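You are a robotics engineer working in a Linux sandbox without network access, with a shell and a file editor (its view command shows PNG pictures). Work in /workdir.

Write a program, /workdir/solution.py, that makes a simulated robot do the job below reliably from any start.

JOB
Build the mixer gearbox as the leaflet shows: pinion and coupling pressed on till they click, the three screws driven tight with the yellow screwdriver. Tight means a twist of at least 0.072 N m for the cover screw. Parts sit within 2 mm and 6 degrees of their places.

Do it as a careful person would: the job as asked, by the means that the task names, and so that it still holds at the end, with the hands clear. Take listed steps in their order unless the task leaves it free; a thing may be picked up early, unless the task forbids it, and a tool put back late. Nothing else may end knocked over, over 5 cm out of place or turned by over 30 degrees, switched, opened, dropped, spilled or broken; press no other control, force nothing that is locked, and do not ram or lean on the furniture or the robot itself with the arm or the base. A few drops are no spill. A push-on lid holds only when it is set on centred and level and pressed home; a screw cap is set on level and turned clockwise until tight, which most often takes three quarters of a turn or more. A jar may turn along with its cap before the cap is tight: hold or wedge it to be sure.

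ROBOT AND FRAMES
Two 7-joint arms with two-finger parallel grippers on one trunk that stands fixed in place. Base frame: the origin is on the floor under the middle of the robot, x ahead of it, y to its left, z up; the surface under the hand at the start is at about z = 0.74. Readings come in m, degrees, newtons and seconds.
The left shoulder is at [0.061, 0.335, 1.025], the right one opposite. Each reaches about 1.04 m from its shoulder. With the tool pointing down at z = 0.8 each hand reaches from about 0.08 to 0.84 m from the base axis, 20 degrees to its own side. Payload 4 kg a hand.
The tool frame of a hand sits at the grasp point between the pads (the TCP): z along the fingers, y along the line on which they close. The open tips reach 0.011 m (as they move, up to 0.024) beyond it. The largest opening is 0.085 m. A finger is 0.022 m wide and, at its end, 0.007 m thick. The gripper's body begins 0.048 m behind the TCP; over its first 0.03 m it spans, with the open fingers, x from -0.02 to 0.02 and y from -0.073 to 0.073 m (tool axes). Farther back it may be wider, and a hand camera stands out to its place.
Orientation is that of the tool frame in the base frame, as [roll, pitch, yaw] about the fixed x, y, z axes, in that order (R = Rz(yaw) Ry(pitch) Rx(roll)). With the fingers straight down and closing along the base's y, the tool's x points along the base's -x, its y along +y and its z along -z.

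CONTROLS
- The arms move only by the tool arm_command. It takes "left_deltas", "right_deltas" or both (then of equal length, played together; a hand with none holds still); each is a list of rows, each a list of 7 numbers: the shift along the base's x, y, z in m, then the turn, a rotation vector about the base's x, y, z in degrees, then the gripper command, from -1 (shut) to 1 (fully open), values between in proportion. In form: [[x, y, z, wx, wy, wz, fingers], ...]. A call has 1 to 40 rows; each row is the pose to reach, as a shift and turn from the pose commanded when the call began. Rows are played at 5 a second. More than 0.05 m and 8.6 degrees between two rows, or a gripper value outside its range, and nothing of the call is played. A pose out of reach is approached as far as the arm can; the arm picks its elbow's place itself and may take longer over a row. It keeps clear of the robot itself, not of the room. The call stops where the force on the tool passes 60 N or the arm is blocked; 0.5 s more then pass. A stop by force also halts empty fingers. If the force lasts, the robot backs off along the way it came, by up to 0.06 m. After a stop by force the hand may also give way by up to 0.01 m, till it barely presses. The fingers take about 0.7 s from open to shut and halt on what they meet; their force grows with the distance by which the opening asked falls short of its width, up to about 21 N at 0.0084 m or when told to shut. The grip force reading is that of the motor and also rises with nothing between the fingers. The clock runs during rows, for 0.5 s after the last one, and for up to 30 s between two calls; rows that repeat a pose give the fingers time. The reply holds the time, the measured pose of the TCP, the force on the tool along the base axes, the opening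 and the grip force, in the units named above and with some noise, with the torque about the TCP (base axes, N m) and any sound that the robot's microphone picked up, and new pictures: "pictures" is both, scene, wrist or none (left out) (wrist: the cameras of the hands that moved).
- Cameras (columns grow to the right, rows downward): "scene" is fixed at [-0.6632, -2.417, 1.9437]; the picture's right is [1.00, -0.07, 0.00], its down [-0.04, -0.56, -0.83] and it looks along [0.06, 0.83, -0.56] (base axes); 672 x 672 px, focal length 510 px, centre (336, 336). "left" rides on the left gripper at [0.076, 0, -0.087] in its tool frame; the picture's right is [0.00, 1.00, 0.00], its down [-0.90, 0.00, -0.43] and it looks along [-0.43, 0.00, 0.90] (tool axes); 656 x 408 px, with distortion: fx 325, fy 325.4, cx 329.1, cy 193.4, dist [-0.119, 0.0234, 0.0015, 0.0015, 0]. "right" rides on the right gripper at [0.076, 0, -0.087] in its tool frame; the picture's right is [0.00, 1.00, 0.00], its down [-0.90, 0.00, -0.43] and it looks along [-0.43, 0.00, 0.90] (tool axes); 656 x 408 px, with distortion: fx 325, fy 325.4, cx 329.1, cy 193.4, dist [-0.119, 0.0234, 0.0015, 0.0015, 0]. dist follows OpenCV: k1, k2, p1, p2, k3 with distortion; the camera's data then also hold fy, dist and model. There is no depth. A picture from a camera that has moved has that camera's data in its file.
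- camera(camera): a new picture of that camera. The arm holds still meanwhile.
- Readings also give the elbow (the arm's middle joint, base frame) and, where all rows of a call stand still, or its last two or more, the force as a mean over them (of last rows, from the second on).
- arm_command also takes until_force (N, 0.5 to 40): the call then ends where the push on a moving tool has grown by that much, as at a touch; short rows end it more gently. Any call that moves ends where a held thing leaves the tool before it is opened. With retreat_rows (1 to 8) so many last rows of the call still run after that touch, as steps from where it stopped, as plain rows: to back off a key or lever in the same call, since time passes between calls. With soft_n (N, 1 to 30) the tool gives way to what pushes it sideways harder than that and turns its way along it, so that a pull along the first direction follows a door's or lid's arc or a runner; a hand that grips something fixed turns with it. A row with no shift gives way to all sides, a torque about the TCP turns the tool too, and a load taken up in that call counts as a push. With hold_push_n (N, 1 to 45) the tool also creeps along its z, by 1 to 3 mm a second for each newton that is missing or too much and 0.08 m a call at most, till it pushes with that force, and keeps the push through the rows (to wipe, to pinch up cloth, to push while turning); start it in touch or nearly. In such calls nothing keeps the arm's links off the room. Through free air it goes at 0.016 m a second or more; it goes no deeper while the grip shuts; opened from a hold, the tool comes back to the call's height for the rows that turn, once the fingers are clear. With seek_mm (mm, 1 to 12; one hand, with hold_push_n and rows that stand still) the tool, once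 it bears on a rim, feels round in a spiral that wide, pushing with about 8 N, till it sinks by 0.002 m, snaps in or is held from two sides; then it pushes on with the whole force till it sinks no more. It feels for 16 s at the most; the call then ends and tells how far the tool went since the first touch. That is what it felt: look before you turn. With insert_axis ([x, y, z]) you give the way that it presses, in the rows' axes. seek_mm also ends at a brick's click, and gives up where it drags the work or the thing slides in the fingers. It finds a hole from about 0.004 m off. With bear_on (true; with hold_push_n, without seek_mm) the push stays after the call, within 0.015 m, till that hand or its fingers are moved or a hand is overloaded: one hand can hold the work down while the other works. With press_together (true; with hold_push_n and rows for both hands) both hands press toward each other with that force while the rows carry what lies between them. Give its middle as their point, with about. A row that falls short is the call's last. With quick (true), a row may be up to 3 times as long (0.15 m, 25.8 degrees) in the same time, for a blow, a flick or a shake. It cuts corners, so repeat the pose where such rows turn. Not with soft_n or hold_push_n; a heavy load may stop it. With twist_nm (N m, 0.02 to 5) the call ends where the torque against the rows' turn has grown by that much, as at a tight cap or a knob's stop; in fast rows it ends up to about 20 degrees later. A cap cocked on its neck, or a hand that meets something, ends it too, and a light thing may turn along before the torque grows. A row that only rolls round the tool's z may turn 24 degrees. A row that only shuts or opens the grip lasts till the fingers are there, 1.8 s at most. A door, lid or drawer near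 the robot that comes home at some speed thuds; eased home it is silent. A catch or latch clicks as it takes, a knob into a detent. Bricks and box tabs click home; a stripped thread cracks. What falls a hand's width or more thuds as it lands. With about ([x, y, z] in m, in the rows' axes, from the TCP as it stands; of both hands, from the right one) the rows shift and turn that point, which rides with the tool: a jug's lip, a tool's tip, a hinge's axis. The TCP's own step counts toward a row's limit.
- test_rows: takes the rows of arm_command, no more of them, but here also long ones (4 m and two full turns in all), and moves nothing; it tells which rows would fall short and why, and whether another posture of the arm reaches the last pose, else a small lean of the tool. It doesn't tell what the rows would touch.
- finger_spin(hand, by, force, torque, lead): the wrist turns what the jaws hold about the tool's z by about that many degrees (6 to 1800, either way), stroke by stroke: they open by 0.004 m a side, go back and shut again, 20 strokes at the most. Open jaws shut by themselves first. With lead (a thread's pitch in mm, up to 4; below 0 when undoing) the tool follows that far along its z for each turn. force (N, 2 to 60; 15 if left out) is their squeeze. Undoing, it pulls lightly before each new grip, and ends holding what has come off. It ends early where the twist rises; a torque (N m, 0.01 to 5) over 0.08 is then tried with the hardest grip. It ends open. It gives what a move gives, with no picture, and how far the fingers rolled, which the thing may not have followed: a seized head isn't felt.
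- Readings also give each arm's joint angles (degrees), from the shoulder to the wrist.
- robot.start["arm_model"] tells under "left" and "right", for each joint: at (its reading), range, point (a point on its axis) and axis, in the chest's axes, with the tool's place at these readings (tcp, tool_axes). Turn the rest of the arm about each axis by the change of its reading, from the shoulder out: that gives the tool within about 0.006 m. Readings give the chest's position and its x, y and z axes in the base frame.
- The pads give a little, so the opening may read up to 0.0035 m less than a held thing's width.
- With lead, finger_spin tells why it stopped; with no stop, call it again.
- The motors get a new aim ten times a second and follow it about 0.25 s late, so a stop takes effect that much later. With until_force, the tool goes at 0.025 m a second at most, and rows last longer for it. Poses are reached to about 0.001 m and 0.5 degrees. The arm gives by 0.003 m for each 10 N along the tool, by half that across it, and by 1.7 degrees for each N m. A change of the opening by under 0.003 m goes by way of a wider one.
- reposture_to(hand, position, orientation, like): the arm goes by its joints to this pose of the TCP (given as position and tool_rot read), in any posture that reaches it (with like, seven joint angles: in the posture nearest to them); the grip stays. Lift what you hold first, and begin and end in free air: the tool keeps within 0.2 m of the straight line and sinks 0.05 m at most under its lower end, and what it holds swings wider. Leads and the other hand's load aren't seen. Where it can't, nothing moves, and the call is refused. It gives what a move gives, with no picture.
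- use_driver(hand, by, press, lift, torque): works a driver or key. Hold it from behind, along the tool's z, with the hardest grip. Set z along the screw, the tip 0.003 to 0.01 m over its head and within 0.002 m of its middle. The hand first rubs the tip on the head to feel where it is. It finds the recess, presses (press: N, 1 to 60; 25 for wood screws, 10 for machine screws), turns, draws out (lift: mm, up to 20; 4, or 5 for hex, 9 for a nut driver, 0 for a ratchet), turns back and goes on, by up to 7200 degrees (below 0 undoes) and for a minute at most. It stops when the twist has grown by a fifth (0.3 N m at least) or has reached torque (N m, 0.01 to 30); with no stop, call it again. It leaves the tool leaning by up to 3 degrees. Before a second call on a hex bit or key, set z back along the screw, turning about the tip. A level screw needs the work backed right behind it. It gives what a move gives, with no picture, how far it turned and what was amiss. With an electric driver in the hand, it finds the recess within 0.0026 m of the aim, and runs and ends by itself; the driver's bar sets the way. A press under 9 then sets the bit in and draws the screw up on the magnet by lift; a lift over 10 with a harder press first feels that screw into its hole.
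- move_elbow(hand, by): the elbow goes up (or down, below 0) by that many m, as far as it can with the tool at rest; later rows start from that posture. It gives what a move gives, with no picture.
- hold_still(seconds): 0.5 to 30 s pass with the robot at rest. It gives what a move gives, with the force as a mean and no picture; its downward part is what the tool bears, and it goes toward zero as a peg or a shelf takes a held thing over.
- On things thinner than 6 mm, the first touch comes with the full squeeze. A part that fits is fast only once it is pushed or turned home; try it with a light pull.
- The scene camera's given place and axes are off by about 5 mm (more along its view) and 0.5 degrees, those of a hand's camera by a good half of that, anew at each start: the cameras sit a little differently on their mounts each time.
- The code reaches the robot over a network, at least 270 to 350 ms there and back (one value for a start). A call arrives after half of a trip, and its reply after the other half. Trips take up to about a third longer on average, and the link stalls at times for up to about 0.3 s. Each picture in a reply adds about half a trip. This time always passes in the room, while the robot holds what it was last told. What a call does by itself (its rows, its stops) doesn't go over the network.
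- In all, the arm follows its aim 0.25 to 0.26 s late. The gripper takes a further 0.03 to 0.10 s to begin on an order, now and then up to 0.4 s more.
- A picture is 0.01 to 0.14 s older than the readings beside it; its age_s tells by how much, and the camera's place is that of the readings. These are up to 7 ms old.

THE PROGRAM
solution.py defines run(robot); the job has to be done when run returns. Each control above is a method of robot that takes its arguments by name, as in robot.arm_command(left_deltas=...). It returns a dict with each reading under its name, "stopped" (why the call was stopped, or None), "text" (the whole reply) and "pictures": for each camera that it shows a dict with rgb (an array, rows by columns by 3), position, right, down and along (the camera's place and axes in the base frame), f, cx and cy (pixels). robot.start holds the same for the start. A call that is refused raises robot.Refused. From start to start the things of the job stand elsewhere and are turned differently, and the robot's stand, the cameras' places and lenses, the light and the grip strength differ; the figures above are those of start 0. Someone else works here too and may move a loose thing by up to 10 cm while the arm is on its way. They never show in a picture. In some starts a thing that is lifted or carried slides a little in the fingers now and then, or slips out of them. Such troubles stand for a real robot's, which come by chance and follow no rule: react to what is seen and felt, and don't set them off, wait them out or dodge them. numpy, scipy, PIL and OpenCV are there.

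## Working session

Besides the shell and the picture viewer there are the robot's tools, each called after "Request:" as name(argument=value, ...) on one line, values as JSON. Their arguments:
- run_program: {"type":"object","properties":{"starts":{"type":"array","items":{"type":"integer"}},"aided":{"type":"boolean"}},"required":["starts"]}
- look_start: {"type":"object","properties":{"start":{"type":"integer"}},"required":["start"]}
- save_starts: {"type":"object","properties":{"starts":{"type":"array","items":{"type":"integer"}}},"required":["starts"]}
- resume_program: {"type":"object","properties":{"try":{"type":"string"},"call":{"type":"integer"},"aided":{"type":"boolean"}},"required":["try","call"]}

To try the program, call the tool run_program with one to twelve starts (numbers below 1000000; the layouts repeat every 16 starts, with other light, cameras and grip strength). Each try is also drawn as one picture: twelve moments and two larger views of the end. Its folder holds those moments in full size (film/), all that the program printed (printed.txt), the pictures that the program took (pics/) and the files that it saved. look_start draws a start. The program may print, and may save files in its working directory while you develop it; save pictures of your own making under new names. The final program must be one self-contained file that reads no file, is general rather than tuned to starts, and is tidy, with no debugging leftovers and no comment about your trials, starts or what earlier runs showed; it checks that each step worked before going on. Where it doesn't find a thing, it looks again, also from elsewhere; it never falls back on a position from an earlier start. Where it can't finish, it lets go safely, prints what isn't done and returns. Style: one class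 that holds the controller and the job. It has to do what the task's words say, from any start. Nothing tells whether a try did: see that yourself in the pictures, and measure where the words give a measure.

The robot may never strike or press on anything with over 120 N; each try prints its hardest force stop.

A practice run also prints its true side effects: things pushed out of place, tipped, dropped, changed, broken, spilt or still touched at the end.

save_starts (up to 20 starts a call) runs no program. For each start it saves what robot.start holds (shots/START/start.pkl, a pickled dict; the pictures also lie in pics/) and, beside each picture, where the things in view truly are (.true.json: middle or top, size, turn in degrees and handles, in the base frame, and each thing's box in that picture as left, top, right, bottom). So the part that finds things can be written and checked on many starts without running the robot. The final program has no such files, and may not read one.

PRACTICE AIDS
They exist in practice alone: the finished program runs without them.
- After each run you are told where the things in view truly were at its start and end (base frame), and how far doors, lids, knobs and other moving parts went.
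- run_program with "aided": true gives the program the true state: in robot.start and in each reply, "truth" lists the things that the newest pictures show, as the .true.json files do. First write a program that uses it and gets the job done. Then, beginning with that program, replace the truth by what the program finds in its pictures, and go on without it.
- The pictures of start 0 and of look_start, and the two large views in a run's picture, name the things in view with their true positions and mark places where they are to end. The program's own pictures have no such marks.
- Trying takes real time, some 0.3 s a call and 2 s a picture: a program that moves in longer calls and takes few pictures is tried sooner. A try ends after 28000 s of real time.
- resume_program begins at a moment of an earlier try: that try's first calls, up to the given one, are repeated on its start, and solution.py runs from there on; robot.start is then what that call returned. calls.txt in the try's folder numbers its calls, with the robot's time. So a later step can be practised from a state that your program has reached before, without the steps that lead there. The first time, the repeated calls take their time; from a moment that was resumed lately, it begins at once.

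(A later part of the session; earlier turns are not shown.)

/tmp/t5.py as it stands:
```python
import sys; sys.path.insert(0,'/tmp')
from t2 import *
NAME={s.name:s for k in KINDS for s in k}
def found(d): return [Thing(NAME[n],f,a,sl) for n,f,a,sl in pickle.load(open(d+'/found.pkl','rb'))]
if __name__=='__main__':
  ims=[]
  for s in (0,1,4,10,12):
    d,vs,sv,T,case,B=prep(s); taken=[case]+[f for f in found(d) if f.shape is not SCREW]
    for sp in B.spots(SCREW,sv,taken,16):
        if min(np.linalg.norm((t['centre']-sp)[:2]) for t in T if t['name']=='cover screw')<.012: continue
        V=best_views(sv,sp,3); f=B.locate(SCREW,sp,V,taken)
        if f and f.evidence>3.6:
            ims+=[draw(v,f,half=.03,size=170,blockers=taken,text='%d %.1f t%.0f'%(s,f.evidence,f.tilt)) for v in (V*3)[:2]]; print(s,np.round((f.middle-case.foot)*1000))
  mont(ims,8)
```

```bash
cd /workdir; grep -h -E 'grasp|set down|insert' runs/024_start*/log.txt runs/023_start*/log.txt | grep -E '\(|set down' | cut -c1-170 | head -70; cat dev/off.py; cat dev/mock.py
```

```text
   grasp r73/56(0, True) w 32.6/33.0 open 47 held [ 76.2   0.  147.8] plan [ 76.8   0.  147.9] q [  39   54   -2   72 -139  -97   37]
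   grasp l132/56(0, True) w 32.9/33.0 open 47 held [ 76.6  -0.  148.4] plan [ 76.8  -0.  147.9] q [ 12  42  -3 103 100 -52 -44]
   set down l139/56(0, True) [ 509.3 -201.7  778. ]
  !! insert #168 v29: the move was stopped: stopped in row 8 (left hand): the held thing left the tool; the commanded pose is now the measured one
   grasp r58/56(20, True) w 32.3/33.0 open 47 held [ 76.   -0.  148.2] plan [ 76.8  -0.  147.9] q [  40   51  -26   87 -141 -103   10]
   set down r58/56(20, True) [ 360.7 -151.8  777.9]
   grasp r57/56(20, True) w 33.2/33.0 open 47 held [ 75.4  -0.  148.1] plan [ 76.8  -0.  147.9] q [  40   51  -26   86 -142 -104   10]
   set down r57/56(20, True) [ 364.4 -151.   777.9]
  !! grasp #1553 v263: the move was stopped: stopped in row 7 (right hand): the held thing left the tool; the commanded pose is now the measured one
   grasp r56/56(20, True) w 29.3/33.0 open 47 held [ 77.3  -0.  148.9] plan [ 76.8  -0.  147.9] q [  47   52  -25   83 -142 -105   12]
   set down r56/56(20, True) [ 349.4 -108.9  777.9]
   grasp r56/56(20, True) w 29.5/33.0 open 47 held [ 75.6  -0.  148.7] plan [ 76.8  -0.  147.9] q [  48   53  -26   83 -141 -106   11]
   set down r56/56(20, True) [ 344.2 -100.1  777.9]
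   grasp r56/56(20, True) w 30.0/33.0 open 47 held [ 76.9  -0.  147.9] plan [ 76.8  -0.  147.9] q [  49   53  -26   83 -141 -105   12]
   set down r56/56(20, True) [341.2 -96.1 777.9]
   grasp r55/56(20, True) w 33.6/33.0 open 47 held [ 77.3   0.  146.8] plan [ 76.8   0.  147.9] q [  51   51  -27   87 -142 -104    9]
   set down r55/56(20, True) [312.6 -93.3 777.9]
   grasp r55/56(20, True) w 32.9/33.0 open 47 held [ 76.5   0.  147.9] plan [ 76.8   0.  147.9] q [  50   52  -27   86 -142 -105    8]
   set down r55/56(20, True) [316.9 -94.7 777.9]
   set down r165/0 [ 460.1 -230.2  781.4]
   grasp r79/56(0, True) w 33.1/33.0 open 47 held [ 76.9   0.  149. ] plan [ 76.8   0.  147.9] q [  35   51   -2   80 -137  -91   36]
   set down r79/56(0, True) [ 510.3 -251.5  778.2]
   grasp r59/56(0, True) w 35.4/33.0 open 53 held [ 75.3  -0.  149.6] plan [ 75.5  -0.  148.8] q [  47   62    0   53 -146 -110   38]
   set down r85/56(0, True) [ 510.3 -251.5  779.7]
   grasp r81/56(0, True) w 33.3/33.0 open 47 held [ 75.8  -0.  147.7] plan [ 76.8  -0.  147.9] q [  36   50   -1   82 -136  -90   36]
   set down r79/56(0, True) [ 510.3 -251.5  778.2]
   grasp r74/56(0, True) w 33.5/33.0 open 47 held [ 77.2   0.  148.9] plan [ 76.8   0.  147.9] q [  36   59   -3   61 -137 -100   43]
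   set down r74/56(0, True) [ 559.2 -202.2  777.7]
   grasp r86/56(0, True) w 33.5/33.0 open 47 held [ 76.5  -0.  147.9] plan [ 76.8  -0.  147.9] q [  28   52   -2   77 -132  -89   41]
   set down r86/56(0, True) [ 559.6 -304.1  776.9]
   set down r306/0 [550.2 -10.6 787.8]
   grasp r80/56(0, True) w 33.2/33.0 open 47 held [ 73.3   0.  151.3] plan [ 73.9   0.  149.9] q [  32   55   -3   69 -135  -95   42]
   set down r80/56(0, True) [ 560.4 -252.3  780.8]
   set down r132/-2 [466.9 110.5 781.4]
   grasp r59/56(0, True) w 33.0/33.0 open 47 held [ 77.    0.  147.4] plan [ 76.8   0.  147.9] q [  50   59    0   62 -147 -105   34]
   set down r59/56(0, True) [ 459.4 -102.1  777.5]
   set down l225/-26 [549.2 100.7 779.7]
   set down r254/50 [457.3 235.7 784.7]
   set down r201/0 [ 512.7 -239.2  792. ]
   grasp r74/56(20, True) w 33.4/33.0 open 47 held [ 77.2   0.  147.7] plan [ 76.8   0.  147.9] q [  28   45  -30  105 -136  -95    7]
   set down r74/56(20, True) [ 360.6 -253.4  777. ]
   grasp r73/56(20, True) w 33.7/33.0 open 47 held [ 76.   -0.  148.1] plan [ 76.8  -0.  147.9] q [  30   45  -28  103 -137  -95    9]
   set down r73/56(20, True) [ 363.8 -248.2  777. ]
   grasp r69/56(20, True) w 33.6/33.0 open 47 held [ 76.4   0.  148.7] plan [ 76.8   0.  147.9] q [  32   46  -27   99 -138  -97    9]
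   set down r69/56(20, True) [ 366.1 -228.4  777. ]
   grasp r69/56(20, True) w 33.0/33.0 open 47 held [ 77.3   0.  148.4] plan [ 76.8   0.  147.9] q [  31   47  -27   99 -138  -97   10]
   set down r69/56(20, True) [ 370.1 -226.9  777. ]
   grasp r72/56(20, True) w 29.6/33.0 open 47 held [ 76.1   0.  148.5] plan [ 76.8   0.  147.9] q [  32   46  -28  100 -137  -97    9]
   set down r74/56(20, True) [ 360.6 -253.4  777. ]
   set down l101/-22 [433.    6.9 780.4]
   grasp r69/56(20, True) w 33.1/33.0 open 47 held [ 77.5   0.  147.9] plan [ 76.8   0.  147.9] q [  32   50  -26   90 -135 -100   15]
   set down r69/56(20, True) [ 410.4 -202.3  777.6]
  !! grasp #299 v48: the move was stopped: stopped in row 7 (right hand): the held thing left the tool; the commanded pose is now the measured one
   grasp r74/56(0, True) w 33.3/33.0 open 47 held [ 76.3   0.  149.2] plan [ 76.8   0.  147.9] q [  36   59   -2   62 -137 -100   43]
   set down r74/56(0, True) [ 559.4 -202.   777.9]
   grasp r75/56(0, True) w 33.3/33.0 open 47 held [ 77.4   0.  148.1] plan [ 76.8   0.  147.9] q [  36   59   -3   62 -136 -100   42]
   set down r74/56(0, True) [ 559.4 -202.   777.9]
   grasp r75/56(0, True) w 33.2/33.0 open 47 held [ 75.6  -0.  147.1] plan [ 76.8  -0.  147.9] q [  36   59   -3   62 -137 -100   43]
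   set down r74/56(0, True) [ 559.4 -202.   777.9]
   grasp r74/56(0, True) w 33.1/33.0 open 47 held [ 76.6   0.  148.3] plan [ 76.8   0.  147.9] q [  36   60   -3   60 -136 -100   43]
   set down r74/56(0, True) [ 559.4 -202.   777.9]
  !! grasp #455 v95: the move was stopped: stopped in row 7 (right hand): the held thing left the tool; the commanded pose is now the measured one
   grasp r74/56(0, True) w 33.7/33.0 open 47 held [ 75.7   0.  148. ] plan [ 76.8   0.  147.9] q [  36   59   -3   60 -137 -101   43]
   set down r74/56(0, True) [ 559.4 -202.   777.9]
   grasp r75/56(0, True) w 33.9/33.0 open 47 held [ 77.8  -0.  147.9] plan [ 76.8  -0.  147.9] q [  37   58   -3   63 -137  -99   42]
   set down r74/56(0, True) [ 559.4 -202.   777.9]
   grasp r75/56(0, True) w 33.6/33.0 open 47 held [ 76.4   0.  149.3] plan [ 76.8   0.  147.9] q [  36   58   -3   63 -136  -99   42]
   set down r74/56(0, True) [ 559.4 -202.   777.9]
   grasp r75/56(0, True) w 33.7/33.0 open 47 held [ 75.4  -0.  149. ] plan [ 76.8  -0.  147.9] q [  37   58   -2   63 -136  -99   43]
   set down r74/56(0, True) [ 559.4 -202.   777.9]
import sys,glob,pickle,json,os
src=''.join(open(f).read() for f in sorted(glob.glob('/workdir/src/[a-z]_*.py')))
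exec(compile(src,'/workdir/src_all.py','exec')); open('/workdir/src_all.py','w').write(src)
from PIL import Image
np.set_printoptions(precision=4,suppress=True,linewidth=170)
def loadrun(d,pat='*',mounts=None):
    mounts=mounts or {h:np.zeros(6) for h in HANDS}; out=[]
    for f in sorted(glob.glob(f'{d}/v_*_{pat}.pkl')):
        k=pickle.load(open(f,'rb')); h=k['hand']; v=View(k['pic'],mounts[h],k['read'][h+'_grip_width']); v.hand=h; v.name=os.path.basename(f)[2:-4]; v.read=k['read']; out.append(v)
    return out,mounts
def things(d): return json.load(open(d+'/things.json'))
def mont(ims,cols,f='/tmp/a.png'):
    h=max(i.shape[0] for i in ims); w=max(i.shape[1] for i in ims); W=np.zeros((h*-(-len(ims)//cols),w*cols,3),np.uint8)
    for k,i in enumerate(ims): W[k//cols*h:k//cols*h+i.shape[0],k%cols*w:k%cols*w+i.shape[1]]=i if i.ndim==3 else i[...,None]
    Image.fromarray(W).save(f)
CASES=[(.64,0),(.59,.05),(.69,-.05),(.64,-.1),(.59,0),(.59,0),(.69,-.1),(.59,.1),(.49,-.05),(.54,0),(.49,.05),(.64,-.05),(.64,-.05),(.59,-.1),(.69,0),(.69,-.1)]
SH={'brass pinion':PINION,'white gear':WHITE_GEAR,'blue gear':BLUE_GEAR,'black gear':BLACK_GEAR,'long bush':LONG_BUSH,'short bush':SHORT_BUSH,'ball bearing':BEARING,'drive coupling':COUPLING,'cover screw':SCREW,'gearbox cover':COVER}
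def draw(view,things,centre=None,half=None,size=240,blockers=(),text=None):
    if not isinstance(things,(list,tuple)): things=[things]
    t=things[0]; centre=t.middle if centre is None else centre; half=half or max(t.shape.radius,t.shape.height/2)*1.5+.004
    c=view.project(centre); h=half*view.scale(centre); k=size/2/h
    im=cv2.warpAffine(view.rgb,np.array([[k,0,size/2-k*c[0]],[0,k,size/2-k*c[1]]]),(size,size),flags=cv2.INTER_CUBIC)
    for t in things:
        for p in (t.outline(view,blockers)[1]-c)*k+size/2: cv2.circle(im,tuple(np.round(p*4).astype(int)),3,(255,0,0),-1,cv2.LINE_AA,2)
    if text: cv2.putText(im,text,(2,12),0,.42,(255,255,0),1)
    return im
def loadcal(s,run='020'):
    d=f'/workdir/runs/{run}_start{s}'; x,m=pickle.load(open(d+'/cal.pkl','rb')); return d,x,m,loadrun(d,'*',m)[0]
NAME={s.name:s for k in KINDS for s in k}; NAME['case']=CASE
def unpk(t): return None if t is None else Thing(NAME[t[0]],t[1],t[2],t[3])
def lv(d,n,mounts=None):
    f=glob.glob(f'{d}/v_{n:03d}_*.pkl')[0]; k=pickle.load(open(f,'rb')); h=k['hand']; v=View(k['pic'],mounts[h] if mounts else k['mount'],k['read'][h+'_grip_width']); v.hand=h; v.read=k['read']; v.name=os.path.basename(f)[2:-4]
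    v.case=unpk(k['case']); v.loose=[unpk(t) for t in k['loose']]; v.mounted=[unpk(t) for t in k['mounted']]; v.held=unpk(k['held']); return v
def lastmounts(d):
    m={}
    for f in sorted(glob.glob(f'{d}/v_*.pkl'))[::-1]:
        k=pickle.load(open(f,'rb')); m.setdefault(k['hand'],k['mount'])
        if len(m)==2: return m
def full(v,things=()):
    im=v.rgb.copy()
    for t in things:
        for p in t.outline(v)[1]: cv2.circle(im,tuple(np.round(p*4).astype(int)),2,(255,0,0),-1,cv2.LINE_AA,2)
    cv2.putText(im,v.name,(2,12),0,.45,(255,255,0),1); return im
def benchof(d):
    m=lastmounts(d); sv=[lv(d,i,m) for i in range(3,11)]; case=lv(d,17).case
    return sv,case,Bench(refine(Thing(BOARD,case.foot-[.0256,0,.014],np.eye(3)),sv,[case],4*MM),sv)
"""Kinematic dry run to catch slips in the code paths (no physics, pictures are canned)."""
import sys; sys.path.insert(0,'/tmp'); sys.path.insert(0,'/workdir/dev')
import os,pickle,random,numpy as np
os.makedirs('/tmp/mock',exist_ok=True); os.chdir('/tmp/mock')
import t5; s=int(sys.argv[1]); d,vs,sv,T,case0,B0=t5.prep(s); F0=t5.found(d)
exec(open('/workdir/solution.py').read())
pickle.dump=lambda *a:None; _dump=None
start=pickle.load(open(f'/workdir/shots/{s}/start.pkl','rb')); NAME={q.name:q for k in KINDS for q in k}
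class Robot:
    class Refused(Exception): pass
    def __init__(s): s.start=start; s.r=dict(start); s.job=None; s.n=0
    def put(s,h,p,A,posture=USUAL):
        s.r[h+'_position']=list(p); s.r[h+'_tool_rot']=list(Rotation.from_matrix(A).as_euler('xyz',degrees=True))
        hd=bearing(A[:,1])-90; pose=np.array([*p,hd,np.degrees(np.arctan2(-A[:,2]@level(hd),-A[2,2]))]); q,e=joint_angles(h,pose,*posture)
        s.r[h+'_joint angles']=list(q); s.r[h+'_elbow']=e
    def out(s,**k): s.r.update(stopped=None,text='snap'); s.r.update(k); return s.r
    def arm_command(s,**k):
        stop=None
        for h in HANDS:
            if h+'_deltas' in k:
                R=np.array(k[h+'_deltas']); assert len(R)<=40; D=np.diff(np.vstack([np.zeros(7),R]),axis=0)
                Q=Rotation.from_rotvec(np.vstack([np.zeros(3),R[:,3:6]]),degrees=True)
                assert np.linalg.norm(D[:,:3],axis=1).max()<=.05 and np.degrees((Q[1:]*Q[:-1].inv()).magnitude()).max()<8.6 and abs(R[:,6]).max()<=1,R
                p,A=s.job.measured(h); p=p+R[-1,:3]; A=Q[-1].as_matrix()@A
                if 'hold_push_n' in k:
                    if 'twist_nm' in k: p[2]-=.0065; s.n+=1; stop='the torque grew' if s.n%26>22 else None
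                    elif s.job.holding[h].held.shape is DRIVER: p[2]-=.02
                    else: p[2]-=.06
                s.put(h,p,A,s.job.posture[h]); s.r[h+'_grip_width']=(R[-1,6]+1)*.0425 or s.width*(random.random()>.04)
        return s.out(stopped=stop)
    def camera(s,camera): return s.out()
    def move_elbow(s,**k): return s.out()
    def reposture_to(s,hand,position,orientation,like):
        if random.random()<.2: raise s.Refused('no')
        s.put(hand,position,Rotation.from_euler('xyz',orientation,degrees=True).as_matrix(),(15,like[5]<0)); return s.out()
robot=Robot(); job=robot.job=Dev(robot)
mk=lambda t:Thing(NAME[t.shape.name],t.foot,t.axes,t.slack,.6,9)
def fb(): job.case=Thing(CASE,case0.foot,case0.axes); job.views=[job.view('left')]; job.bench=Bench(Thing(BOARD,B0.board.foot,B0.board.axes),job.views); job.bench.table_edge=-.2
job.find_bench=fb
world=[mk(t) for t in F0]
Bench.find=lambda b,w,v,f:[replace(t) for t in world if t.shape in w]; Bench.clutter=lambda *a:np.zeros((0,3)); Bench.fixture=lambda *a:False
Bench.locate=lambda b,sh,spot,*a:replace(min((t for t in world if t.shape is sh),key=lambda t:np.linalg.norm(t.middle-spot)))
rated=lambda t,*a:replace(t,match=0)
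_sighted=lambda t,*a:replace(t,match=.6 if random.random()>.1 else 0,evidence=9); find_bit=lambda v,near,r:near
_v=Dev.view
def view(j,h):
    p,A=j.measured(h); pic=dict(start['pictures'][h]); pic.update(position=p+A@CAMERA_PLACE,right=A[:,1],along=A@unit(CAMERA_ALONG),down=np.cross(A@unit(CAMERA_ALONG),A[:,1]))
    j.reading['pictures']={h:pic}; return _v(j,h)
Dev.view=view
_gr=Dev.grasp; _sd=Dev.set_down
def grasp(j,plan,thing): j.lastplan=plan; robot.width=plan.grip.width; j.last=min((t for t in world if t.shape is thing.shape),key=lambda t:np.linalg.norm(t.middle-thing.middle)); _gr(j,plan,thing)
def sd(j,put):
    t=j.in_hand(put.hand); _sd(j,put)
    if put is j.lastplan.put and t.shape is not DRIVER: j.last.foot=j.lastplan.goal.foot; j.last.axes=np.eye(3)
_in=Dev.inspect
def ins(j,*a): _in(j,*a); world.remove(j.last)
Dev.grasp=grasp; Dev.set_down=sd; Dev.inspect=ins
job.build()
```

```bash
cd /workdir; grep -c 'arm_command was refused' runs/02[234]_start*/log.txt | grep -v ':0'; grep -E "^   S |gauged|TIGHT|!!|hold_push_n': 3\}" runs/024_start8/log.txt | cut -c1-175 | head -90
```

```text
runs/024_start1/log.txt:21
runs/024_start12/log.txt:21
runs/024_start4/log.txt:21
  !! relocate #87 v34: the white gear is not where it was seen
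  !! insert #305 v67: the cover does not go onto its seat
     #420 t1114 arm_command r {'hold_push_n': 3} [ 489.7    2.3 1019.2] F [0.8, 0.1, -1.4] T [0.0, 0.01, -0.01] w33.4 q [ -17   61  -97   86 -128  -70   18]  []
   gauged [ 77.4   0.2 150.7]
   S v86 over -3.8 rz 855.8 drift [-0.1  0.5  3.2] head m0.46 [0. 0.] sw 73  scr [0.8 0.2] -168.0 0.86 0
     #429 t1134 arm_command r {'hold_push_n': 3} [ 489.7    3.5 1017.9] F [-0.2, -0.3, -1.1] T [0.0, -0.01, 0.0] w33.4 q [ -17   58  -94   86 -130  -69   19]  []
   gauged [ 77.1   0.3 149.2]
   S v88 over 1.6 rz 851.9 drift [ 0.6 -0.   1.1] head m0.44 [0. 0.] sw 71  scr [0.  1.7] 93.0 0.86 0
   S v89 over -0.3 rz 853.4 drift [1.6 0.1 0.5] head m0.40 [ 0.2 -0.6] sw 68  scr [0.1 1.3] 0.0 0.859 0
   S v90 over -0.2 rz 853.1 drift [2.1 0.1 0.3] head m0.42 [-0.  -0.2] sw 68  scr [0.1 1.1] -92.0 0.859 0
   S v91 over 0.0 rz 852.9 drift [ 0.8 -0.9  1. ] head m0.40 [-0.1  0.1] sw 64  scr [0.1 1.2] 180.0 0.859 0
   S v92 over -0.2 rz 852.7 drift [ 1.6 -1.3  0.6] head m0.50 [ 0.  -0.2] sw 76  scr [0.1 1.1] 87.0 0.859 0
   S v93 over 0.1 rz 852.5 drift [ 3.1 -0.9 -0.3] head m0.45 [ 0.1 -0.1] sw 72  scr [0.1 1. ] -3.0 0.859 0
   S v94 over 0.1 rz 852.4 drift [ 1.8 -1.9  0.5] head m0.38 [0.1 0.1] sw 70  scr [0.2 1. ] -92.0 0.858 0
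   S v95 over 0.2 rz 852.3 drift [ 2.9 -1.6 -0.2] head m0.40 [-0.1  0. ] sw 67  scr [0.1 1. ] 179.0 0.858 0
   S v96 over 0.2 rz 852.2 drift [ 1.1 -1.8  0.9] head m0.37 [-0. -0.] sw 64  scr [0.1 1. ] 87.0 0.858 0
   S v97 over 0.1 rz 852.1 drift [ 1.2 -1.9  0.8] head m0.36 [ 0.  -0.2] sw 79  scr [0.1 0.9] -3.0 0.858 0
   S v98 over -0.1 rz 852.0 drift [ 1.7 -1.9  0.5] head m0.43 [ 0.1 -0.2] sw 77  scr [0.2 0.7] -95.0 0.858 0
   S v99 over 0.0 rz 851.8 drift [ 2.2 -2.   0.2] head m0.48 [-0.  -0.3] sw 73  scr [0.2 0.5] 177.0 0.857 0
   S v100 over 0.2 rz 851.7 drift [ 1.7 -2.3  0.5] head m0.43 [ 0.1 -0. ] sw 71  scr [0.2 0.5] 86.0 0.857 0
   S v101 over -0.1 rz 851.6 drift [ 1.1 -2.2  0.8] head m0.38 [ 0.3 -0.1] sw 69  scr [0.4 0.4] -6.0 0.857 0
   S v102 over 0.1 rz 851.4 drift [ 2.6 -1.5  0. ] head m0.45 [-0.3 -0.3] sw 65  scr [0.2 0.2] -97.0 0.857 0
   S v103 over 0.3 rz 851.3 drift [ 1.2 -1.9  0.8] head m0.44 [-0.1  0.1] sw 63  scr [0.2 0.3] 174.0 0.857 0
   S v104 over 0.0 rz 851.3 drift [ 2.2 -1.8  0.3] head m0.38 [-0.   1.5] sw 76  scr [0.2 1.3] 84.0 0.856 0
   S v105 over 0.2 rz 851.2 drift [ 0.8 -2.5  1. ] head m0.43 [-0.  -0.6] sw 74  scr [0.1 0.9] -7.0 0.856 0
   S v106 over -0.0 rz 851.1 drift [ 0.9 -2.3  1. ] head m0.41 [-0.  -0.6] sw 70  scr [0.1 0.5] -99.0 0.856 0
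   S v107 over 0.1 rz 851.0 drift [ 1.2 -2.   0.8] head m0.48 [-0.2 -0.2] sw 68  scr [0.  0.4] 171.0 0.856 0
   S v108 over 0.0 rz 850.9 drift [ 2.9 -2.1 -0.1] head m0.44 [-0.  -0.2] sw 66  scr [-0.   0.2] 80.0 0.856 0
   S v109 over -0.2 rz 850.8 drift [ 2.9 -2.  -0.1] head m0.49 [-0.1  0. ] sw 63  scr [-0.1  0.2] -8.0 0.855 0
   S v110 over -4.9 rz 850.8 drift [-3.1 -0.4  3.3] head m0.50 [ 0.1 -0.2] sw 76  scr [0.9 0. ] -100.0 0.855 0
     #617 t1543 arm_command r {'hold_push_n': 3} [ 490.2    3.3 1017.4] F [-0.1, 0.3, -0.3] T [0.0, 0.0, -0.01] w31.7 q [ -16   59  -96   85 -129  -71   18]  []
   gauged [ 72.9  -0.2 150.8]
   S v112 over -4.1 rz 850.8 drift [-3.4 -0.4  2.6] head m0.50 [0. 0.] sw 74 STOP scr [ 1.  -0.2] 176.0 0.855 0
     #627 t1564 arm_command r {'hold_push_n': 3} [ 490.4    3.2 1019.5] F [-1.2, 0.2, -1.5] T [-0.01, 0.02, 0.0] w31.7 q [ -16   58  -95   86 -130  -69   19]  []
   gauged [ 73.1  -0.2 153.2]
   S v114 over -6.3 rz 850.8 drift [-3.2 -0.6  5. ] head m0.52 [0. 0.] sw 73 STOP scr [ 0.3 -0.4] 151.0 0.855 0
     #640 t1589 arm_command r {'hold_push_n': 3} [ 489.7    3.  1021.2] F [-0.3, 0.2, -0.8] T [0.01, 0.03, 0.02] w31.7 q [ -16   57  -94   85 -132  -69   20]  []
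   gauged [ 73.2  -0.3 155. ]
   S v116 over -9.2 rz 850.8 drift [-3.5 -0.5  7. ] head m0.50 [0. 0.] sw 69  scr [ 0.  -0.4] 144.0 0.855 0
     #650 t1610 arm_command r {'hold_push_n': 3} [ 490.1    5.  1019.9] F [1.7, -0.9, -1.6] T [0.0, -0.02, -0.02] w31.7 q [ -15   56  -90   84 -135  -68   22]  []
   gauged [ 77.4  -0.3 151.2]
   S v118 over -6.7 rz 850.8 drift [ 1.1 -0.8  3.1] head m0.53 [0. 0.] sw 69 STOP scr [-0.  -0.2] 144.0 0.855 0
     #660 t1631 arm_command r {'hold_push_n': 3} [ 489.2    2.9 1022.3] F [-0.3, -0.4, -1.0] T [0.02, 0.0, 0.02] w31.7 q [ -18   55  -91   86 -136  -65   22]  []
   gauged [ 77.6  -0.7 154. ]
   S v120 over -10.3 rz 850.8 drift [ 1.  -0.8  6. ] head m0.52 [0. 0.] sw 67  scr [ 0.2 -0.1] 136.0 0.855 0
     #671 t1654 arm_command r {'hold_push_n': 3} [ 489.1    5.2 1021.1] F [-0.1, 0.5, -1.3] T [0.04, -0.03, 0.04] w31.7 q [ -16   54  -88   84 -138  -66   24]  []
   gauged [ 79.2  -1.1 151.7]
   S v122 over -8.9 rz 850.8 drift [ 3.1 -1.   3.4] head m0.50 [0. 0.] sw 63  scr [ 0.2 -0.2] 136.0 0.855 0
     #681 t1676 arm_command r {'hold_push_n': 3} [ 488.8    3.6 1020.3] F [-0.5, 1.0, 0.2] T [0.04, -0.02, 0.02] w31.7 q [ -18   52  -86   87 -141  -62   26]  []
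   gauged [ 82.3  -0.7 149.1]
   S v124 over -8.0 rz 850.8 drift [ 6.4 -0.9  0.7] head m0.47 [0. 0.] sw 78  scr [-0.  -1.4] 136.0 0.855 0
     #693 t1701 arm_command r {'hold_push_n': 3} [ 488.8    2.6 1018.5] F [-0.1, -0.2, -1.9] T [-0.03, 0.02, 0.07] w31.7 q [ -18   61  -97   87 -129  -68   18]  []
   gauged [ 84.1  -1.1 146. ]
   S v126 over -6.4 rz 850.8 drift [ 7.5 -0.4 -2. ] head m0.52 [0. 0.] sw 74  scr [-0.1 -1.2] 136.0 0.855 0
     #704 t1724 arm_command r {'hold_push_n': 3} [ 490.1    3.  1016.8] F [0.7, 0.6, -0.7] T [-0.01, -0.01, -0.03] w31.7 q [ -19   59  -95   88 -132  -64   20]  []
   gauged [ 84.6  -0.5 143.9]
   S v128 over -3.3 rz 850.8 drift [ 8.  -0.8 -4.2] head m0.52 [0. 0.] sw 74 STOP scr [ 0.1 -1.2] 136.0 0.855 0
     #715 t1746 arm_command r {'hold_push_n': 3} [ 489.5    3.4 1018.5] F [0.6, 0.3, -1.0] T [0.01, 0.03, -0.01] w31.7 q [ -20   58  -94   89 -133  -63   21]  []
   gauged [ 83.2  -1.  146.9]
   S v130 over -6.3 rz 850.8 drift [ 6.2 -0.7 -0.9] head m0.54 [0. 0.] sw 70  scr [ 1.2 -0.1] 128.0 0.855 0
     #728 t1772 arm_command r {'hold_push_n': 3} [ 489.     3.5 1016.7] F [0.2, -0.1, -0.6] T [0.02, -0.03, 0.0] w31.7 q [ -19   56  -91   88 -136  -63   23]  []
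   gauged [ 83.1  -0.3 144.5]
   S v132 over -3.3 rz 850.8 drift [ 6.8 -0.5 -3.7] head m0.54 [0. 0.] sw 69 STOP scr [ 0.9 -0.2] 128.0 0.855 0
     #738 t1793 arm_command r {'hold_push_n': 3} [ 489.9    3.  1019.7] F [-1.1, 0.0, -1.0] T [0.0, 0.0, 0.01] w31.7 q [ -20   56  -91   88 -137  -61   24]  []
   gauged [ 82.4  -0.8 148.7]
   S v134 over -7.3 rz 850.8 drift [ 5.5 -0.5  0.8] head m0.55 [0. 0.] sw 65  scr [ 1.  -0.2] 121.0 0.855 0
     #748 t1815 arm_command r {'hold_push_n': 3} [ 490.5    2.9 1017.9] F [0.4, -0.2, -1.1] T [-0.02, -0.01, 0.01] w31.7 q [ -19   54  -87   87 -140  -61   26]  []
   gauged [ 82.4  -0.8 146.4]
   S v136 over -4.3 rz 850.8 drift [ 6.2 -0.8 -1.9] head m0.55 [0. 0.] sw 80 STOP scr [ 1.1 -0.2] 121.0 0.855 0
     #759 t1838 arm_command r {'hold_push_n': 3} [ 489.5    3.  1020.4] F [0.4, 0.0, -1.1] T [-0.01, -0.02, 0.0] w31.7 q [ -19   62  -99   88 -128  -68   18]  []
   gauged [ 79.8  -0.8 151.1]
   S v138 over -8.2 rz 850.8 drift [ 2.1 -0.6  3.7] head m0.52 [0. 0.] sw 74  scr [ 1.1 -0.4] 116.0 0.855 0
     #769 t1859 arm_command r {'hold_push_n': 3} [ 489.9    4.3 1019.7] F [0.8, 0.7, -0.7] T [-0.01, 0.01, -0.03] w31.7 q [ -17   59  -95   86 -130  -68   19]  []
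   gauged [ 81.   -0.3 149.1]
   S v140 over -5.8 rz 850.8 drift [ 4.4 -0.7  1.1] head m0.51 [0. 0.] sw 73 STOP scr [ 1.  -0.3] 116.0 0.855 0
     #779 t1880 arm_command r {'hold_push_n': 3} [ 489.2    2.  1021.6] F [0.2, 0.8, -0.6] T [-0.01, -0.01, -0.02] w31.7 q [ -19   58  -94   87 -132  -66   21]  []
   gauged [ 80.5  -0.8 151.8]
   S v142 over -9.2 rz 850.8 drift [ 3.6 -0.5  4. ] head m0.53 [0. 0.] sw 70  scr [ 0.4 -0.3] 108.0 0.855 0
     #792 t1906 arm_command r {'hold_push_n': 3} [ 489.9    3.5 1020. ] F [-0.6, -0.1, -0.8] T [-0.03, 0.02, 0.03] w31.7 q [ -18   56  -91   86 -135  -65   22]  []
   gauged [ 82.1  -0.9 148.9]
   S v144 over -7.1 rz 850.8 drift [ 6.2 -0.8  0.4] head m0.54 [0. 0.] sw 68  scr [ 0.3 -0.5] 108.0 0.855 0
     #802 t1928 arm_command r {'hold_push_n': 3} [ 490.7    3.1 1019. ] F [0.1, 0.3, -1.1] T [0.03, 0.04, 0.04] w31.7 q [ -19   55  -90   87 -138  -62   25]  []
   gauged [ 83.6  -0.2 147. ]
   S v146 over -5.4 rz 850.8 drift [ 6.6 -0.7 -0.8] head m0.54 [0. 0.] sw 65 STOP scr [ 0.3 -0.4] 108.0 0.855 0
     #812 t1950 arm_command r {'hold_push_n': 3} [ 489.1    2.6 1020.9] F [0.4, -0.1, -1.0] T [0.01, 0.0, -0.03] w31.7 q [ -20   53  -88   88 -140  -60   26]  []
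   gauged [ 80.6  -0.8 151.1]
   S v148 over -7.7 rz 850.8 drift [ 3.3 -0.3  3.5] head m0.51 [0. 0.] sw 75  scr [-0.2 -0.3] 101.0 0.855 0
     #824 t1974 arm_command r {'hold_push_n': 3} [ 489.2    2.6 1022.6] F [0.2, 0.5, -0.9] T [0.01, 0.02, 0.02] w31.7 q [ -18   58  -95   86 -131  -68   20]  []
   gauged [ 80.3  -0.5 152.9]
   S v150 over -9.7 rz 850.8 drift [ 3.3 -0.5  5.1] head m0.51 [0. 0.] sw 71  scr [-0.1 -0.4] 101.0 0.855 0
```

```bash
cd /workdir; for s in 0 2 7 9 11 14 15 10; do echo "== $s"; grep -A2 -E "hold_push_n': 3\}" runs/024_start$s/log.txt | grep -E "hold_push_n': 3\}|gauged" | cut -c1-125 | head -8 | paste - - | sed -E 's/ +/ /g; s/arm_command . \{.hold_push_n.: 3\}//; s/T \[[^]]*\]//'; grep -E "^   S " runs/024_start$s/log.txt | grep -E "rz 855.[6-9]" | cut -c1-50 | head -4; done; sed -n 1,60p runs/024_start2/calls.txt | cut -c1-200 | head -5
```

```text
== 0
 #302 t785  [ 639.5 50.6 1016.7] F [-0.2, 0.1, -0.3]  w0.1 q [ 2 	 #337 t894 arm_command l {'hold_push_n': 3} [ 632.5 56.6 1019.6] F [0.8, -0.4, -0.6] T [0.0, 0.01, 0.01] w31.7 q [ 8 
 gauged [ 75.9 0.3 150.8]	 #358 t936  [ 631.5 55.7 1018. ] F [-0.1, -0.7, -0.8]  w31.7 q [ 
 gauged [ 67.5 0.8 152.9]	 #417 t1057  [ 634.5 57.3 1015.7] F [-0.6, -0.5, -1.5]  w31.7 q [ 
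 gauged [ 66.2 0.4 151. ]	 #428 t1080  [ 633.2 56.4 1013.3] F [-0.7, 0.3, -1.3]  w31.7 q [ 
   S v114 over -0.4 rz 855.7 drift [ -4.1   0.6 -1
== 2
 #319 t834  [ 687.3 -1.2 1017.6] F [0.1, 0.0, 0.1]  w33.2 q [ -3 6	 gauged [ 72.2 1.2 151.5]
 #535 t1292  [ 714.1 -116.4 1018.7] F [-0.4, 0.2, 1.9]  w32.0 q [ -18	 gauged [ 75.8 -0.3 150.9]
 #766 t1780  [ 658.6 -116.7 1020.1] F [-0.2, -0.4, 1.3]  w31.8 q [ -2	 gauged [ 79.1 -0. 150.8]
   S v54 over -0.0 rz 855.9 drift [0.1 1.3 0.6] he
   S v55 over 0.1 rz 855.7 drift [-0.1  0.6  0.7] 
   S v56 over -0.1 rz 855.6 drift [-1.5  0.1  1.5]
   S v82 over -0.2 rz 855.8 drift [ 1.5 -0.7  1.2]
== 7
 #329 t838  [ 590.2 152.2 1016.6] F [0.1, -0.2, 0.5]  w33.0 q [ 13 	 gauged [ 76.9 -0.6 147.4]
 #559 t1323  [ 616.3 38.4 1018.1] F [-0.8, 1.2, 1.0]  w31.6 q [ -6 	 gauged [ 80.5 0.2 147.2]
 #716 t1659  [ 612.8 41. 1016.4] F [0.1, -0.9, 2.7]  w31.6 q [ -	 gauged [ 78.7 0.4 146. ]
 #772 t1775  [ 616.5 38.2 1016.2] F [0.4, 0.7, -1.0]  w31.6 q [ -5	 gauged [ 77.5 1.1 146.6]
   S v54 over -0.0 rz 855.9 drift [ 0.3 -0.6 -0.6]
   S v55 over 0.0 rz 855.7 drift [-0.2 -0.5 -0.3] 
   S v56 over -0.0 rz 855.6 drift [-2.6 -0.8  1. ]
   S v85 over 0.1 rz 855.8 drift [ 2.8 -0.  -0.2] 
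== 9
 #372 t1012  [ 540. 54.4 1020.7] F [0.7, 0.1, -1.3]  w33.1 q [ -7	 gauged [ 76.8 0.6 152.2]
 #381 t1033  [ 542.1 53.8 1019.3] F [0.1, -0.4, -1.1]  w33.1 q [ 	 gauged [ 77.6 -0.1 149.9]
 #615 t1521  [ 563.7 -60.1 1021.5] F [0.5, -0.3, -0.9]  w31.5 q [ -	 gauged [ 80.2 -0.6 151.2]
 #624 t1541  [ 563.4 -60.9 1020.7] F [-0.3, 0.1, -0.2]  w31.5 q [ -2	 gauged [ 80.8 -0.8 149.8]
== 11
 #343 t896  [ 639.8 1.6 1019.2] F [0.6, 0.0, -0.6]  w32.4 q [ -8 	 gauged [ 75.5 1.3 150.4]
 #505 t1239  [ 636.5 2. 1016.1] F [0.7, -0.2, 0.1]  w31.4 q [ -	 gauged [ 74.8 -0.1 147.1]
 #573 t1382  [ 664. -112.5 1018.1] F [-0.8, 1.0, -1.0]  w31.4 q [ -24	 gauged [ 79.9 0.4 146.8]
 #584 t1405  [ 661.1 -110.5 1014.6] F [0.0, 0.5, -0.3]  w31.4 q [ -	 gauged [ 77.6 0.4 143.9]
   S v52 over 0.0 rz 855.9 drift [-0.5 -0.9  2.1] 
   S v53 over 0.2 rz 855.8 drift [ 0.8 -1.2  1.3] 
   S v54 over 0.0 rz 855.7 drift [ 1.2 -1.4  1.1] 
   S v82 over -0.0 rz 855.8 drift [ 1.6  0.5 -4.5]
== 14
 #312 t820  [ 688.1 53.9 1017.9] F [-0.4, 0.6, 0.3]  w33.5 q [ 	 gauged [ 77.4 -1. 148.3]
 #555 t1333  [ 714.1 -62. 1015.8] F [0.8, -0.9, -1.6]  w31.5 q [ -	 gauged [ 74.9 1.6 147.4]
 #566 t1356  [ 715.1 -62.1 1013.4] F [-0.2, -0.2, 2.6]  w31.5 q [ 	 gauged [ 75.7 1.3 144.1]
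 #578 t1380  [ 714.4 -62.9 1013.3] F [0.7, -0.5, 2.8]  w31.5 q [ -1	 gauged [ 76.3 1.1 143.7]
   S v53 over -0.0 rz 855.9 drift [-0.7  0.5  1.1]
   S v54 over -0.0 rz 855.7 drift [-0.8  0.4  1.2]
   S v55 over -0.2 rz 855.6 drift [-1.   0.3  1.3]
   S v82 over -0.0 rz 855.8 drift [ 0.3  1.5 -4.7]
== 15
 #375 t1094  [ 687.3 -49. 1016.1] F [-0.1, 0.1, -1.1]  w33.5 q [ -10 	 gauged [ 76.9 1.3 147.5]
 #604 t1570  [ 713.5 -163.9 1016.3] F [0.2, 0.3, 0.0]  w31.8 q [ -	 gauged [ 79.6 0.5 146.4]
 #811 t2010  [ 660.2 -163.1 1018.8] F [-0.1, 0.2, -2.4]  w31.8 q [ -3	 gauged [ 79.9 0.6 149.1]
 #822 t2032  [ 657.8 -163. 1017.4] F [-0.3, -0.2, -0.6]  w31.8 q [ -30	 gauged [ 79.6 0.6 147.5]
   S v108 over -1.4 rz 855.7 drift [ 0.6  1.  -0.7
   S v136 over -0.7 rz 855.7 drift [ 2.8  0.7 -1.5
   S v163 over -3.7 rz 855.7 drift [2.6 0.5 1.5] h
== 10
 #305 t798  [ 491.7 101.1 1020.2] F [0.0, 0.1, -0.5]  w32.3 q [ -	 gauged [ 75.5 -0.2 151.8]
 #315 t819  [ 492.5 100.9 1019.5] F [-0.9, -1.4, -0.3]  w32.1 q [	 gauged [ 76.7 -0.3 150.2]
 #491 t1196  [ 488.2 105.4 1018.8] F [0.2, -0.4, -1.5]  w31.9 q [ 	 gauged [ 75.4 -1.5 150.1]
 #501 t1218  [ 489.8 102.4 1017.2] F [0.1, -1.2, -1.1]  w31.9 q [ -	 gauged [ 76.8 -0.8 147.6]
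1 7.0 s arm_command
2 10.1 s arm_command
3 13.1 s arm_command
4 16.1 s arm_command
5 21.2 s arm_command
```

```bash
cd /workdir; cat src/c_shape.py src/d_parts.py | sed -n 1,275p
```

```text
# ---------------------------------------------------------------- shapes and how they are fitted to pictures

def disc(radius, x=0.0, y=0.0):
    angles = np.linspace(0, 2 * np.pi, int(np.clip(3 * radius, 16, 48)), endpoint=False)
    return np.column_stack([x + radius * np.cos(angles), y + radius * np.sin(angles)])


def rectangle(x0, x1, y0, y1):
    return np.array([(x0, y0), (x1, y0), (x1, y1), (x0, y1)], float)


def rounded_triangle(reach, radius):
    lobes = [[reach * level(lobe)[:2] + radius * level(lobe + a)[:2] for a in range(-60, 61, 15)] for lobe in (0, 120, 240)]
    return np.concatenate(lobes)


class Shape:
    """Convex prisms (outline, low, high) and round marks on their ends (x, y, z, radius, facing), in mm.

    The origin is the middle of the underside. holds are the bands of height at which it may be gripped, flats the
    bearings along which the jaws must close unless it is round, tilts the angles at which it may come to rest and
    steady the tilt from which it rights itself. grain is the size of detail that a fit should smooth over."""

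    def __init__(self, name, colour, prisms, marks=(), holds=(), flats=(), tilts=(), steady=0, grain=0.4, spacing=2.0):
        self.name, self.colour, self.flats, self.tilts, self.steady = name, colour, flats, tilts, steady
        self.holds, self.grain = np.array(holds) * MM, grain * MM
        self.prisms = [(outline * MM, low * MM, high * MM) for outline, low, high in prisms]
        self.corners = np.array([(*xy, z) for outline, *ends in self.prisms for xy in outline for z in ends])
        self.height = self.corners[:, 2].max()
        self.radius = np.hypot(*self.corners[:, :2].T).max()
        self.extent = np.hypot(self.radius, self.height / 2)
        faces, samples = [], []

        def edge(start, end, first, second, sharp):
            count = max(1, round(np.linalg.norm(end - start) / (spacing * MM)))
            samples.extend([*(start + (end - start) * (i + 0.5) / count), *((end - start) / count), *first, *second, sharp]
                           for i in range(count))

        for outline, low, high in self.prisms:
            ring = np.column_stack([outline, np.zeros(len(outline))])
            following = np.roll(ring, -1, axis=0)
            normals = unit(np.cross(following - ring, UP))
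            for a, b, normal, before in zip(ring, following, normals, np.roll(normals, 1, axis=0)):
                edge(a + low * UP, b + low * UP, normal, -UP, True)
                edge(a + high * UP, b + high * UP, normal, UP, True)
                edge(a + low * UP, a + high * UP, normal, before, normal @ before < 0.5)
            faces.append((np.vstack([normals, UP, -UP]), np.r_[(normals * ring).sum(1), high, -low] - 0.15 * MM))
        for x, y, z, radius, facing in marks:
            ring = np.insert(disc(radius, x, y), 2, z, axis=1) * MM
            for a, b in zip(ring, np.roll(ring, -1, axis=0)):
                edge(a, b, facing * UP, facing * UP, True)
        samples = np.array(samples)
        self.points, self.tangents, self.first, self.second = (samples[:, i:i + 3] for i in (0, 3, 6, 9))
        self.sharp = samples[:, 12] > 0
        self.normals, self.limits = (np.concatenate(part) for part in zip(*faces))
        self.starts = np.cumsum([0] + [len(limits) for _, limits in faces[:-1]])

    def entries(self, points, ways):
        """At which share of these ways from the points each prism is entered; infinite where it is missed."""
        slope = ways @ self.normals.T + 1e-12
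        share = (self.limits - points @ self.normals.T) / slope
        enter = np.maximum.reduceat(np.where(slope < 0, share, 0), self.starts, axis=-1)
        return np.where(enter < np.minimum.reduceat(np.where(slope > 0, share, 1), self.starts, axis=-1), enter, np.inf)

    def hides(self, points, eye):
        return np.isfinite(self.entries(points, eye - points)).any(-1)

    def edges(self, eye):
        """The points, with their tangents, of the edges that an eye in the shape's frame sees."""
        first, second = (((eye - self.points) * normals).sum(1) > 0 for normals in (self.first, self.second))
        shown = np.flatnonzero(np.where(self.sharp, first | second, first ^ second))
        shown = shown[~self.hides(self.points[shown], eye)]
        return self.points[shown], self.tangents[shown]


@dataclass(eq=False)
class Thing:
    """A shape at a place. slack is how unsure its height (m) and its tilt (degrees) are."""
    shape: Shape
    foot: np.ndarray
    axes: np.ndarray
    slack: tuple = (0.01 * MM, 0.01)
    match: float = 0.0
    evidence: float = 0.0

    @property
    def axis(self):
        return self.axes[:, 2]

    @property
    def tilt(self):
        return np.degrees(np.arccos(np.clip(self.axis[2], -1, 1)))

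    @property
    def middle(self):
        return self.foot + self.axis * self.shape.height / 2

    def placed(self, points):
        return self.foot + np.asarray(points) @ self.axes.T

    def local(self, points):
        return (np.asarray(points) - self.foot) @ self.axes

    def moved(self, shift, rotation=np.eye(3)):
        return replace(self, foot=self.middle + shift + rotation @ (self.foot - self.middle), axes=rotation @ self.axes)

    def outline(self, view, blockers=()):
        """Its visible edge points in the room and in the picture, with their normals and lengths in pixels."""
        points, tangents = self.shape.edges(self.local(view.place))
        points, tangents = self.placed(points), tangents @ self.axes.T
        shown = view.sees(points)
        sight = unit(view.place - self.middle)
        for other in blockers:
            offset = other.middle - self.middle
            if np.linalg.norm(offset - sight * max(offset @ sight, 0)) < self.shape.extent + other.shape.extent:
                shown &= ~other.shape.hides(other.local(points), other.local(view.place))
        points, pixels = points[shown], view.project(points[shown])
        steps = view.project(points + tangents[shown]) - pixels
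        lengths = np.linalg.norm(steps, axis=1) + 1e-9
        normals = steps[:, ::-1] * [1, -1] / lengths[:, None]
        return points, pixels, normals, lengths * np.maximum(view.counts(pixels, normals), 0.3)


def edge_energy(view, thing, pixels, normals, blur=0.0):
    """The squared gradient across an edge less that along it, and its share of the whole gradient."""
    tensor = lookup(view.tensor(max(blur, thing.shape.grain) * view.scale(thing.middle)), pixels)
    x, y = normals[..., 0], normals[..., 1]
    across = ((x * x - y * y) * (tensor[..., 0] - tensor[..., 2]) + 4 * x * y * tensor[..., 1]) * view.counts(pixels, normals)
    return across, across / (tensor[..., 0] + tensor[..., 2] + 0.07 ** 2)


def nearest_edges(view, thing, pixels, normals, width):
    """How many pixels along each normal the best edge within about width lies, and how good an edge it is."""
    offsets = np.arange(-round(4 * width) - 1, round(4 * width) + 2) * 0.5
    across, share = edge_energy(view, thing, pixels[:, None] + normals[:, None] * offsets[:, None], normals[:, None])
    strength = np.sqrt(np.maximum(across, 0))
    before, at, after = strength[:, :-2], strength[:, 1:-1], strength[:, 2:]
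    misses = offsets[1:-1] + np.clip(0.25 * (before - after) / np.minimum(before - 2 * at + after, -1e-9), -0.5, 0.5)
    rating = ((at >= before) & (at > after)) * share[:, 1:-1] * (at + 0.1) / (at + 0.15) * np.exp(-0.5 * (misses / width) ** 2)
    best = np.arange(len(pixels)), rating.argmax(1)
    return misses[best], rating[best]


def rated(thing, views, blockers=()):
    """The thing with the share of its edges that the pictures show (match) and the weight of that (evidence)."""
    agreement = length = 0.0
    for view in views:
        _, pixels, normals, lengths = thing.outline(view, blockers)
        if len(pixels):
            width = max(0.8, 0.6 * MM * view.scale(thing.middle))
            agreement += nearest_edges(view, thing, pixels, normals, width)[1] @ lengths
            length += lengths.sum()
    return replace(thing, match=agreement / (length + 10), evidence=(agreement - 0.1 * length) / np.sqrt(length + 10))


def slide(thing, views, shifts, blockers=(), blur=0.0):
    """The thing moved by the one of these shifts at which its edges agree best with the pictures."""
    agreement, length = np.zeros(len(shifts)), 10.0
    for view in views:
        _, pixels, normals, lengths = thing.outline(view, blockers)
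        if len(pixels):
            moves = view.project(thing.middle + shifts) - view.project(thing.middle)
            agreement += edge_energy(view, thing, pixels + moves[:, None], normals, blur)[1] @ lengths
            length += lengths.sum()
    return replace(thing.moved(shifts[agreement.argmax()]), evidence=agreement.max() / np.sqrt(length))


def refine(thing, views, blockers=(), reach=2 * MM):
    """The thing with its edges drawn onto the nearest edges of the pictures, and rated."""
    stiffness = 1 / np.array([5 * MM, 5 * MM, thing.slack[0], *np.radians([thing.slack[1]] * 2), 0.3]) ** 2
    total = np.zeros(6)
    for span in reach * np.array([1, 0.8, 0.6, 0.4, 0.3]):
        matrix, vector = np.diag(stiffness), -stiffness * total
        for view in views:
            points, pixels, normals, lengths = thing.outline(view, blockers)
            if len(points):
                misses, rating = nearest_edges(view, thing, pixels, normals, max(1.0, span * view.scale(thing.middle)))
                pull = np.stack([((view.project(points + d) - pixels) * normals).sum(1) / 1e-4 for d in np.eye(3) * 1e-4], 1)
                jacobian = np.hstack([pull, np.cross(points - thing.middle, pull)])
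                weighted = jacobian * (rating * lengths / 3)[:, None]
                matrix, vector = matrix + weighted.T @ jacobian, vector + weighted.T @ misses
        step = np.linalg.solve(matrix, vector)
        total += step
        thing = thing.moved(step[:3], cv2.Rodrigues(step[3:].copy())[0])
    return rated(thing, views, blockers)


def strongest(things, count=None):
    ranked = sorted((thing for thing in things if thing), key=lambda thing: -thing.evidence)
    return ranked[:count] if count else next(iter(ranked), None)


def level_shifts(reach, step):
    shifts = level_grid(np.zeros(3), 0, (reach, reach), step).reshape(-1, 3)
    return shifts[np.linalg.norm(shifts, axis=1) <= reach + step / 2]


# ---------------------------------------------------------------- the kit

def bored(height, radius=3.1):
    return [(0, 0, 0, radius, -1), (0, 0, height, radius, 1)]


def turned(*steps):
    """The prisms of a turned part, from its radii and the heights at which they end."""
    lows = [0] + [high for _, high in steps]
    return [(disc(radius), low, high) for (radius, high), low in zip(steps, lows)]


PINION = Shape('pinion', 'brass', turned((8, 8), (6, 18)), bored(18), holds=[(8, 18)], tilts=[95], steady=25, grain=0.7)
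WHITE_GEAR = Shape('white gear', 'white', turned((21.8, 8), (8, 17.5)), bored(17.5), holds=[(0, 8), (8, 17.5)],
                   tilts=[18, 36, 145], steady=15, grain=1.1)
BLUE_GEAR = Shape('blue gear', 'blue', turned((6.5, 8.5), (23.8, 16.5), (9, 26.5)), bored(26.5),
                  holds=[(8.5, 16.5), (16.5, 26.5)], tilts=[14, 28, 45, 145], steady=8, grain=1.1)
BLACK_GEAR = Shape('black gear', 'black', turned((8.75, 17.5), (26.8, 25.5), (6, 42.5), (4, 51.5)),
                   holds=[(17.5, 25.5), (25.5, 42.5)], tilts=[18, 36, 52, 130], steady=6, grain=1.1)
LONG_BUSH = Shape('long bush', 'brass', turned((6.15, 18.5)), bored(18.5), holds=[(0, 18.5)], tilts=[90], steady=15)
SHORT_BUSH = Shape('short bush', 'brass', turned((6.15, 9.5)), bored(9.5), holds=[(0, 9.5)], tilts=[90], steady=28)
BEARING = Shape('bearing', 'red', turned((14, 10)), bored(10, 6) + bored(10, 8.5) + bored(10, 11.3), holds=[(0, 10)],
                tilts=[35, 90], steady=35)
COUPLING = Shape('coupling', 'slate', [(disc(10.75), 0, 10), (rounded_triangle(9.2, 5.8), 10, 20.5)], bored(20.5, 4),
                 holds=[(10, 20.5)], flats=range(0, 360, 60), tilts=[90], steady=22)
SCREW = Shape('screw', 'steel', turned((2.35, 13.5), (4.1, 17.3)), [(0, 0, 17.3, 2.75, 1)], holds=[(13.5, 17.3)],
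              tilts=[81], spacing=1.5)
COVER = Shape('cover', 'pale', [(rectangle(-85, 85, -44, 44), 0, 4), (rectangle(-42, 25, 15, 19.5), 4, 15.5),
                                (rectangle(-42, 25, -19.5, -15), 4, 15.5)],
              [(x, y, 4, radius, 1) for x, y, radius in
               ((-75, 0, 2.75), (-22, 0, 3.5), (10, 0, 3.5), (46, 0, 6.5), (69.5, 34, 2.75), (69.5, -34, 2.75))],
              holds=[(4, 15.5)], flats=(90, 270), spacing=4)
DRIVER = Shape('screwdriver', 'brass', turned((2.9, 14.5), (3, 102), (13, 126.5), (16, 190), (15.9, 201)), grain=0.8, spacing=3)
STUD = Shape('flat screw of the board', 'steel', turned((4.3, 1)))
BOARD = Shape('board', 'green', [(rectangle(-164, 164, -379, 379), 0, 14)], spacing=12)

BOARD_TOP = 0.754
CASE_ON_BOARD = 0.0256  # from the board's middle to the sockets for the case
SHAFTS = np.array([[-52, 0], [-22, 0], [10, 0], [46, 0]])
POSTS = np.array([[-75, 0], [69.5, 34], [69.5, -34]])
POST_TOP = 92.5
CASE = Shape('case', 'steel', [(rectangle(-85, 85, -45, 45), 0, 54)]
             + [(disc(10, x, y), 0, 12) for x in (-82, 82) for y in (-35, 35)]
             + [(disc(3, *xy), 54, top) for xy, top in zip(SHAFTS, (69, 96, 96, 75))]
             + [(disc(6.5, *xy), 54, POST_TOP) for xy in POSTS], spacing=8)


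@dataclass(frozen=True)
class Seat:
    """Where a part goes, in the case's frame (mm). entry is the top of what it slides over, match how well a picture
    must show it there, push the force for it and seeks how widely (mm) the hand feels for the way in, try by try."""
    shape: Shape
    xy: tuple
    height: float
    entry: float
    match: float
    push: float = 8
    clicks: bool = False
    seeks: tuple = (3, 4, 5)


GEAR_TRAIN = [Seat(PINION, SHAFTS[0], 56, 69, 0.28, push=25, clicks=True),
              Seat(WHITE_GEAR, SHAFTS[1], 56, 96, 0.25),
              Seat(BLUE_GEAR, SHAFTS[2], 56, 96, 0.25),
              Seat(BLACK_GEAR, SHAFTS[3], 56, 75, 0.25),
              Seat(LONG_BUSH, SHAFTS[1], 73.5, 96, 0.38),
              Seat(SHORT_BUSH, SHAFTS[2], 82.5, 96, 0.38),
              Seat(BEARING, SHAFTS[3], 82, 107.5, 0.4),
              Seat(COVER, (0, 0), 92.5, 107.5, 0.48, push=6, seeks=(0, 3, 4, 5))]
SCREW_SEATS = [Seat(SCREW, post, 88, 96.5, 0.28, push=3) for post in POSTS]
COUPLING_SEAT = Seat(COUPLING, SHAFTS[3], 98.5, 107.5, 0.4, push=25, clicks=True)
COVER_TOP = POST_TOP + 4
SCREW_TRAVEL = 5 * MM  # from where a screw stands in its hole to where its head bears on the cover
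RECESS = SCREW.height - 3 * MM  # where on a screw's axis the tip of the screwdriver comes to rest
KINDS = ((COVER,), (DRIVER,), (BLUE_GEAR,), (WHITE_GEAR,), (BLACK_GEAR,), (BEARING,),
         (PINION, LONG_BUSH, SHORT_BUSH), (COUPLING,), (SCREW,))
```

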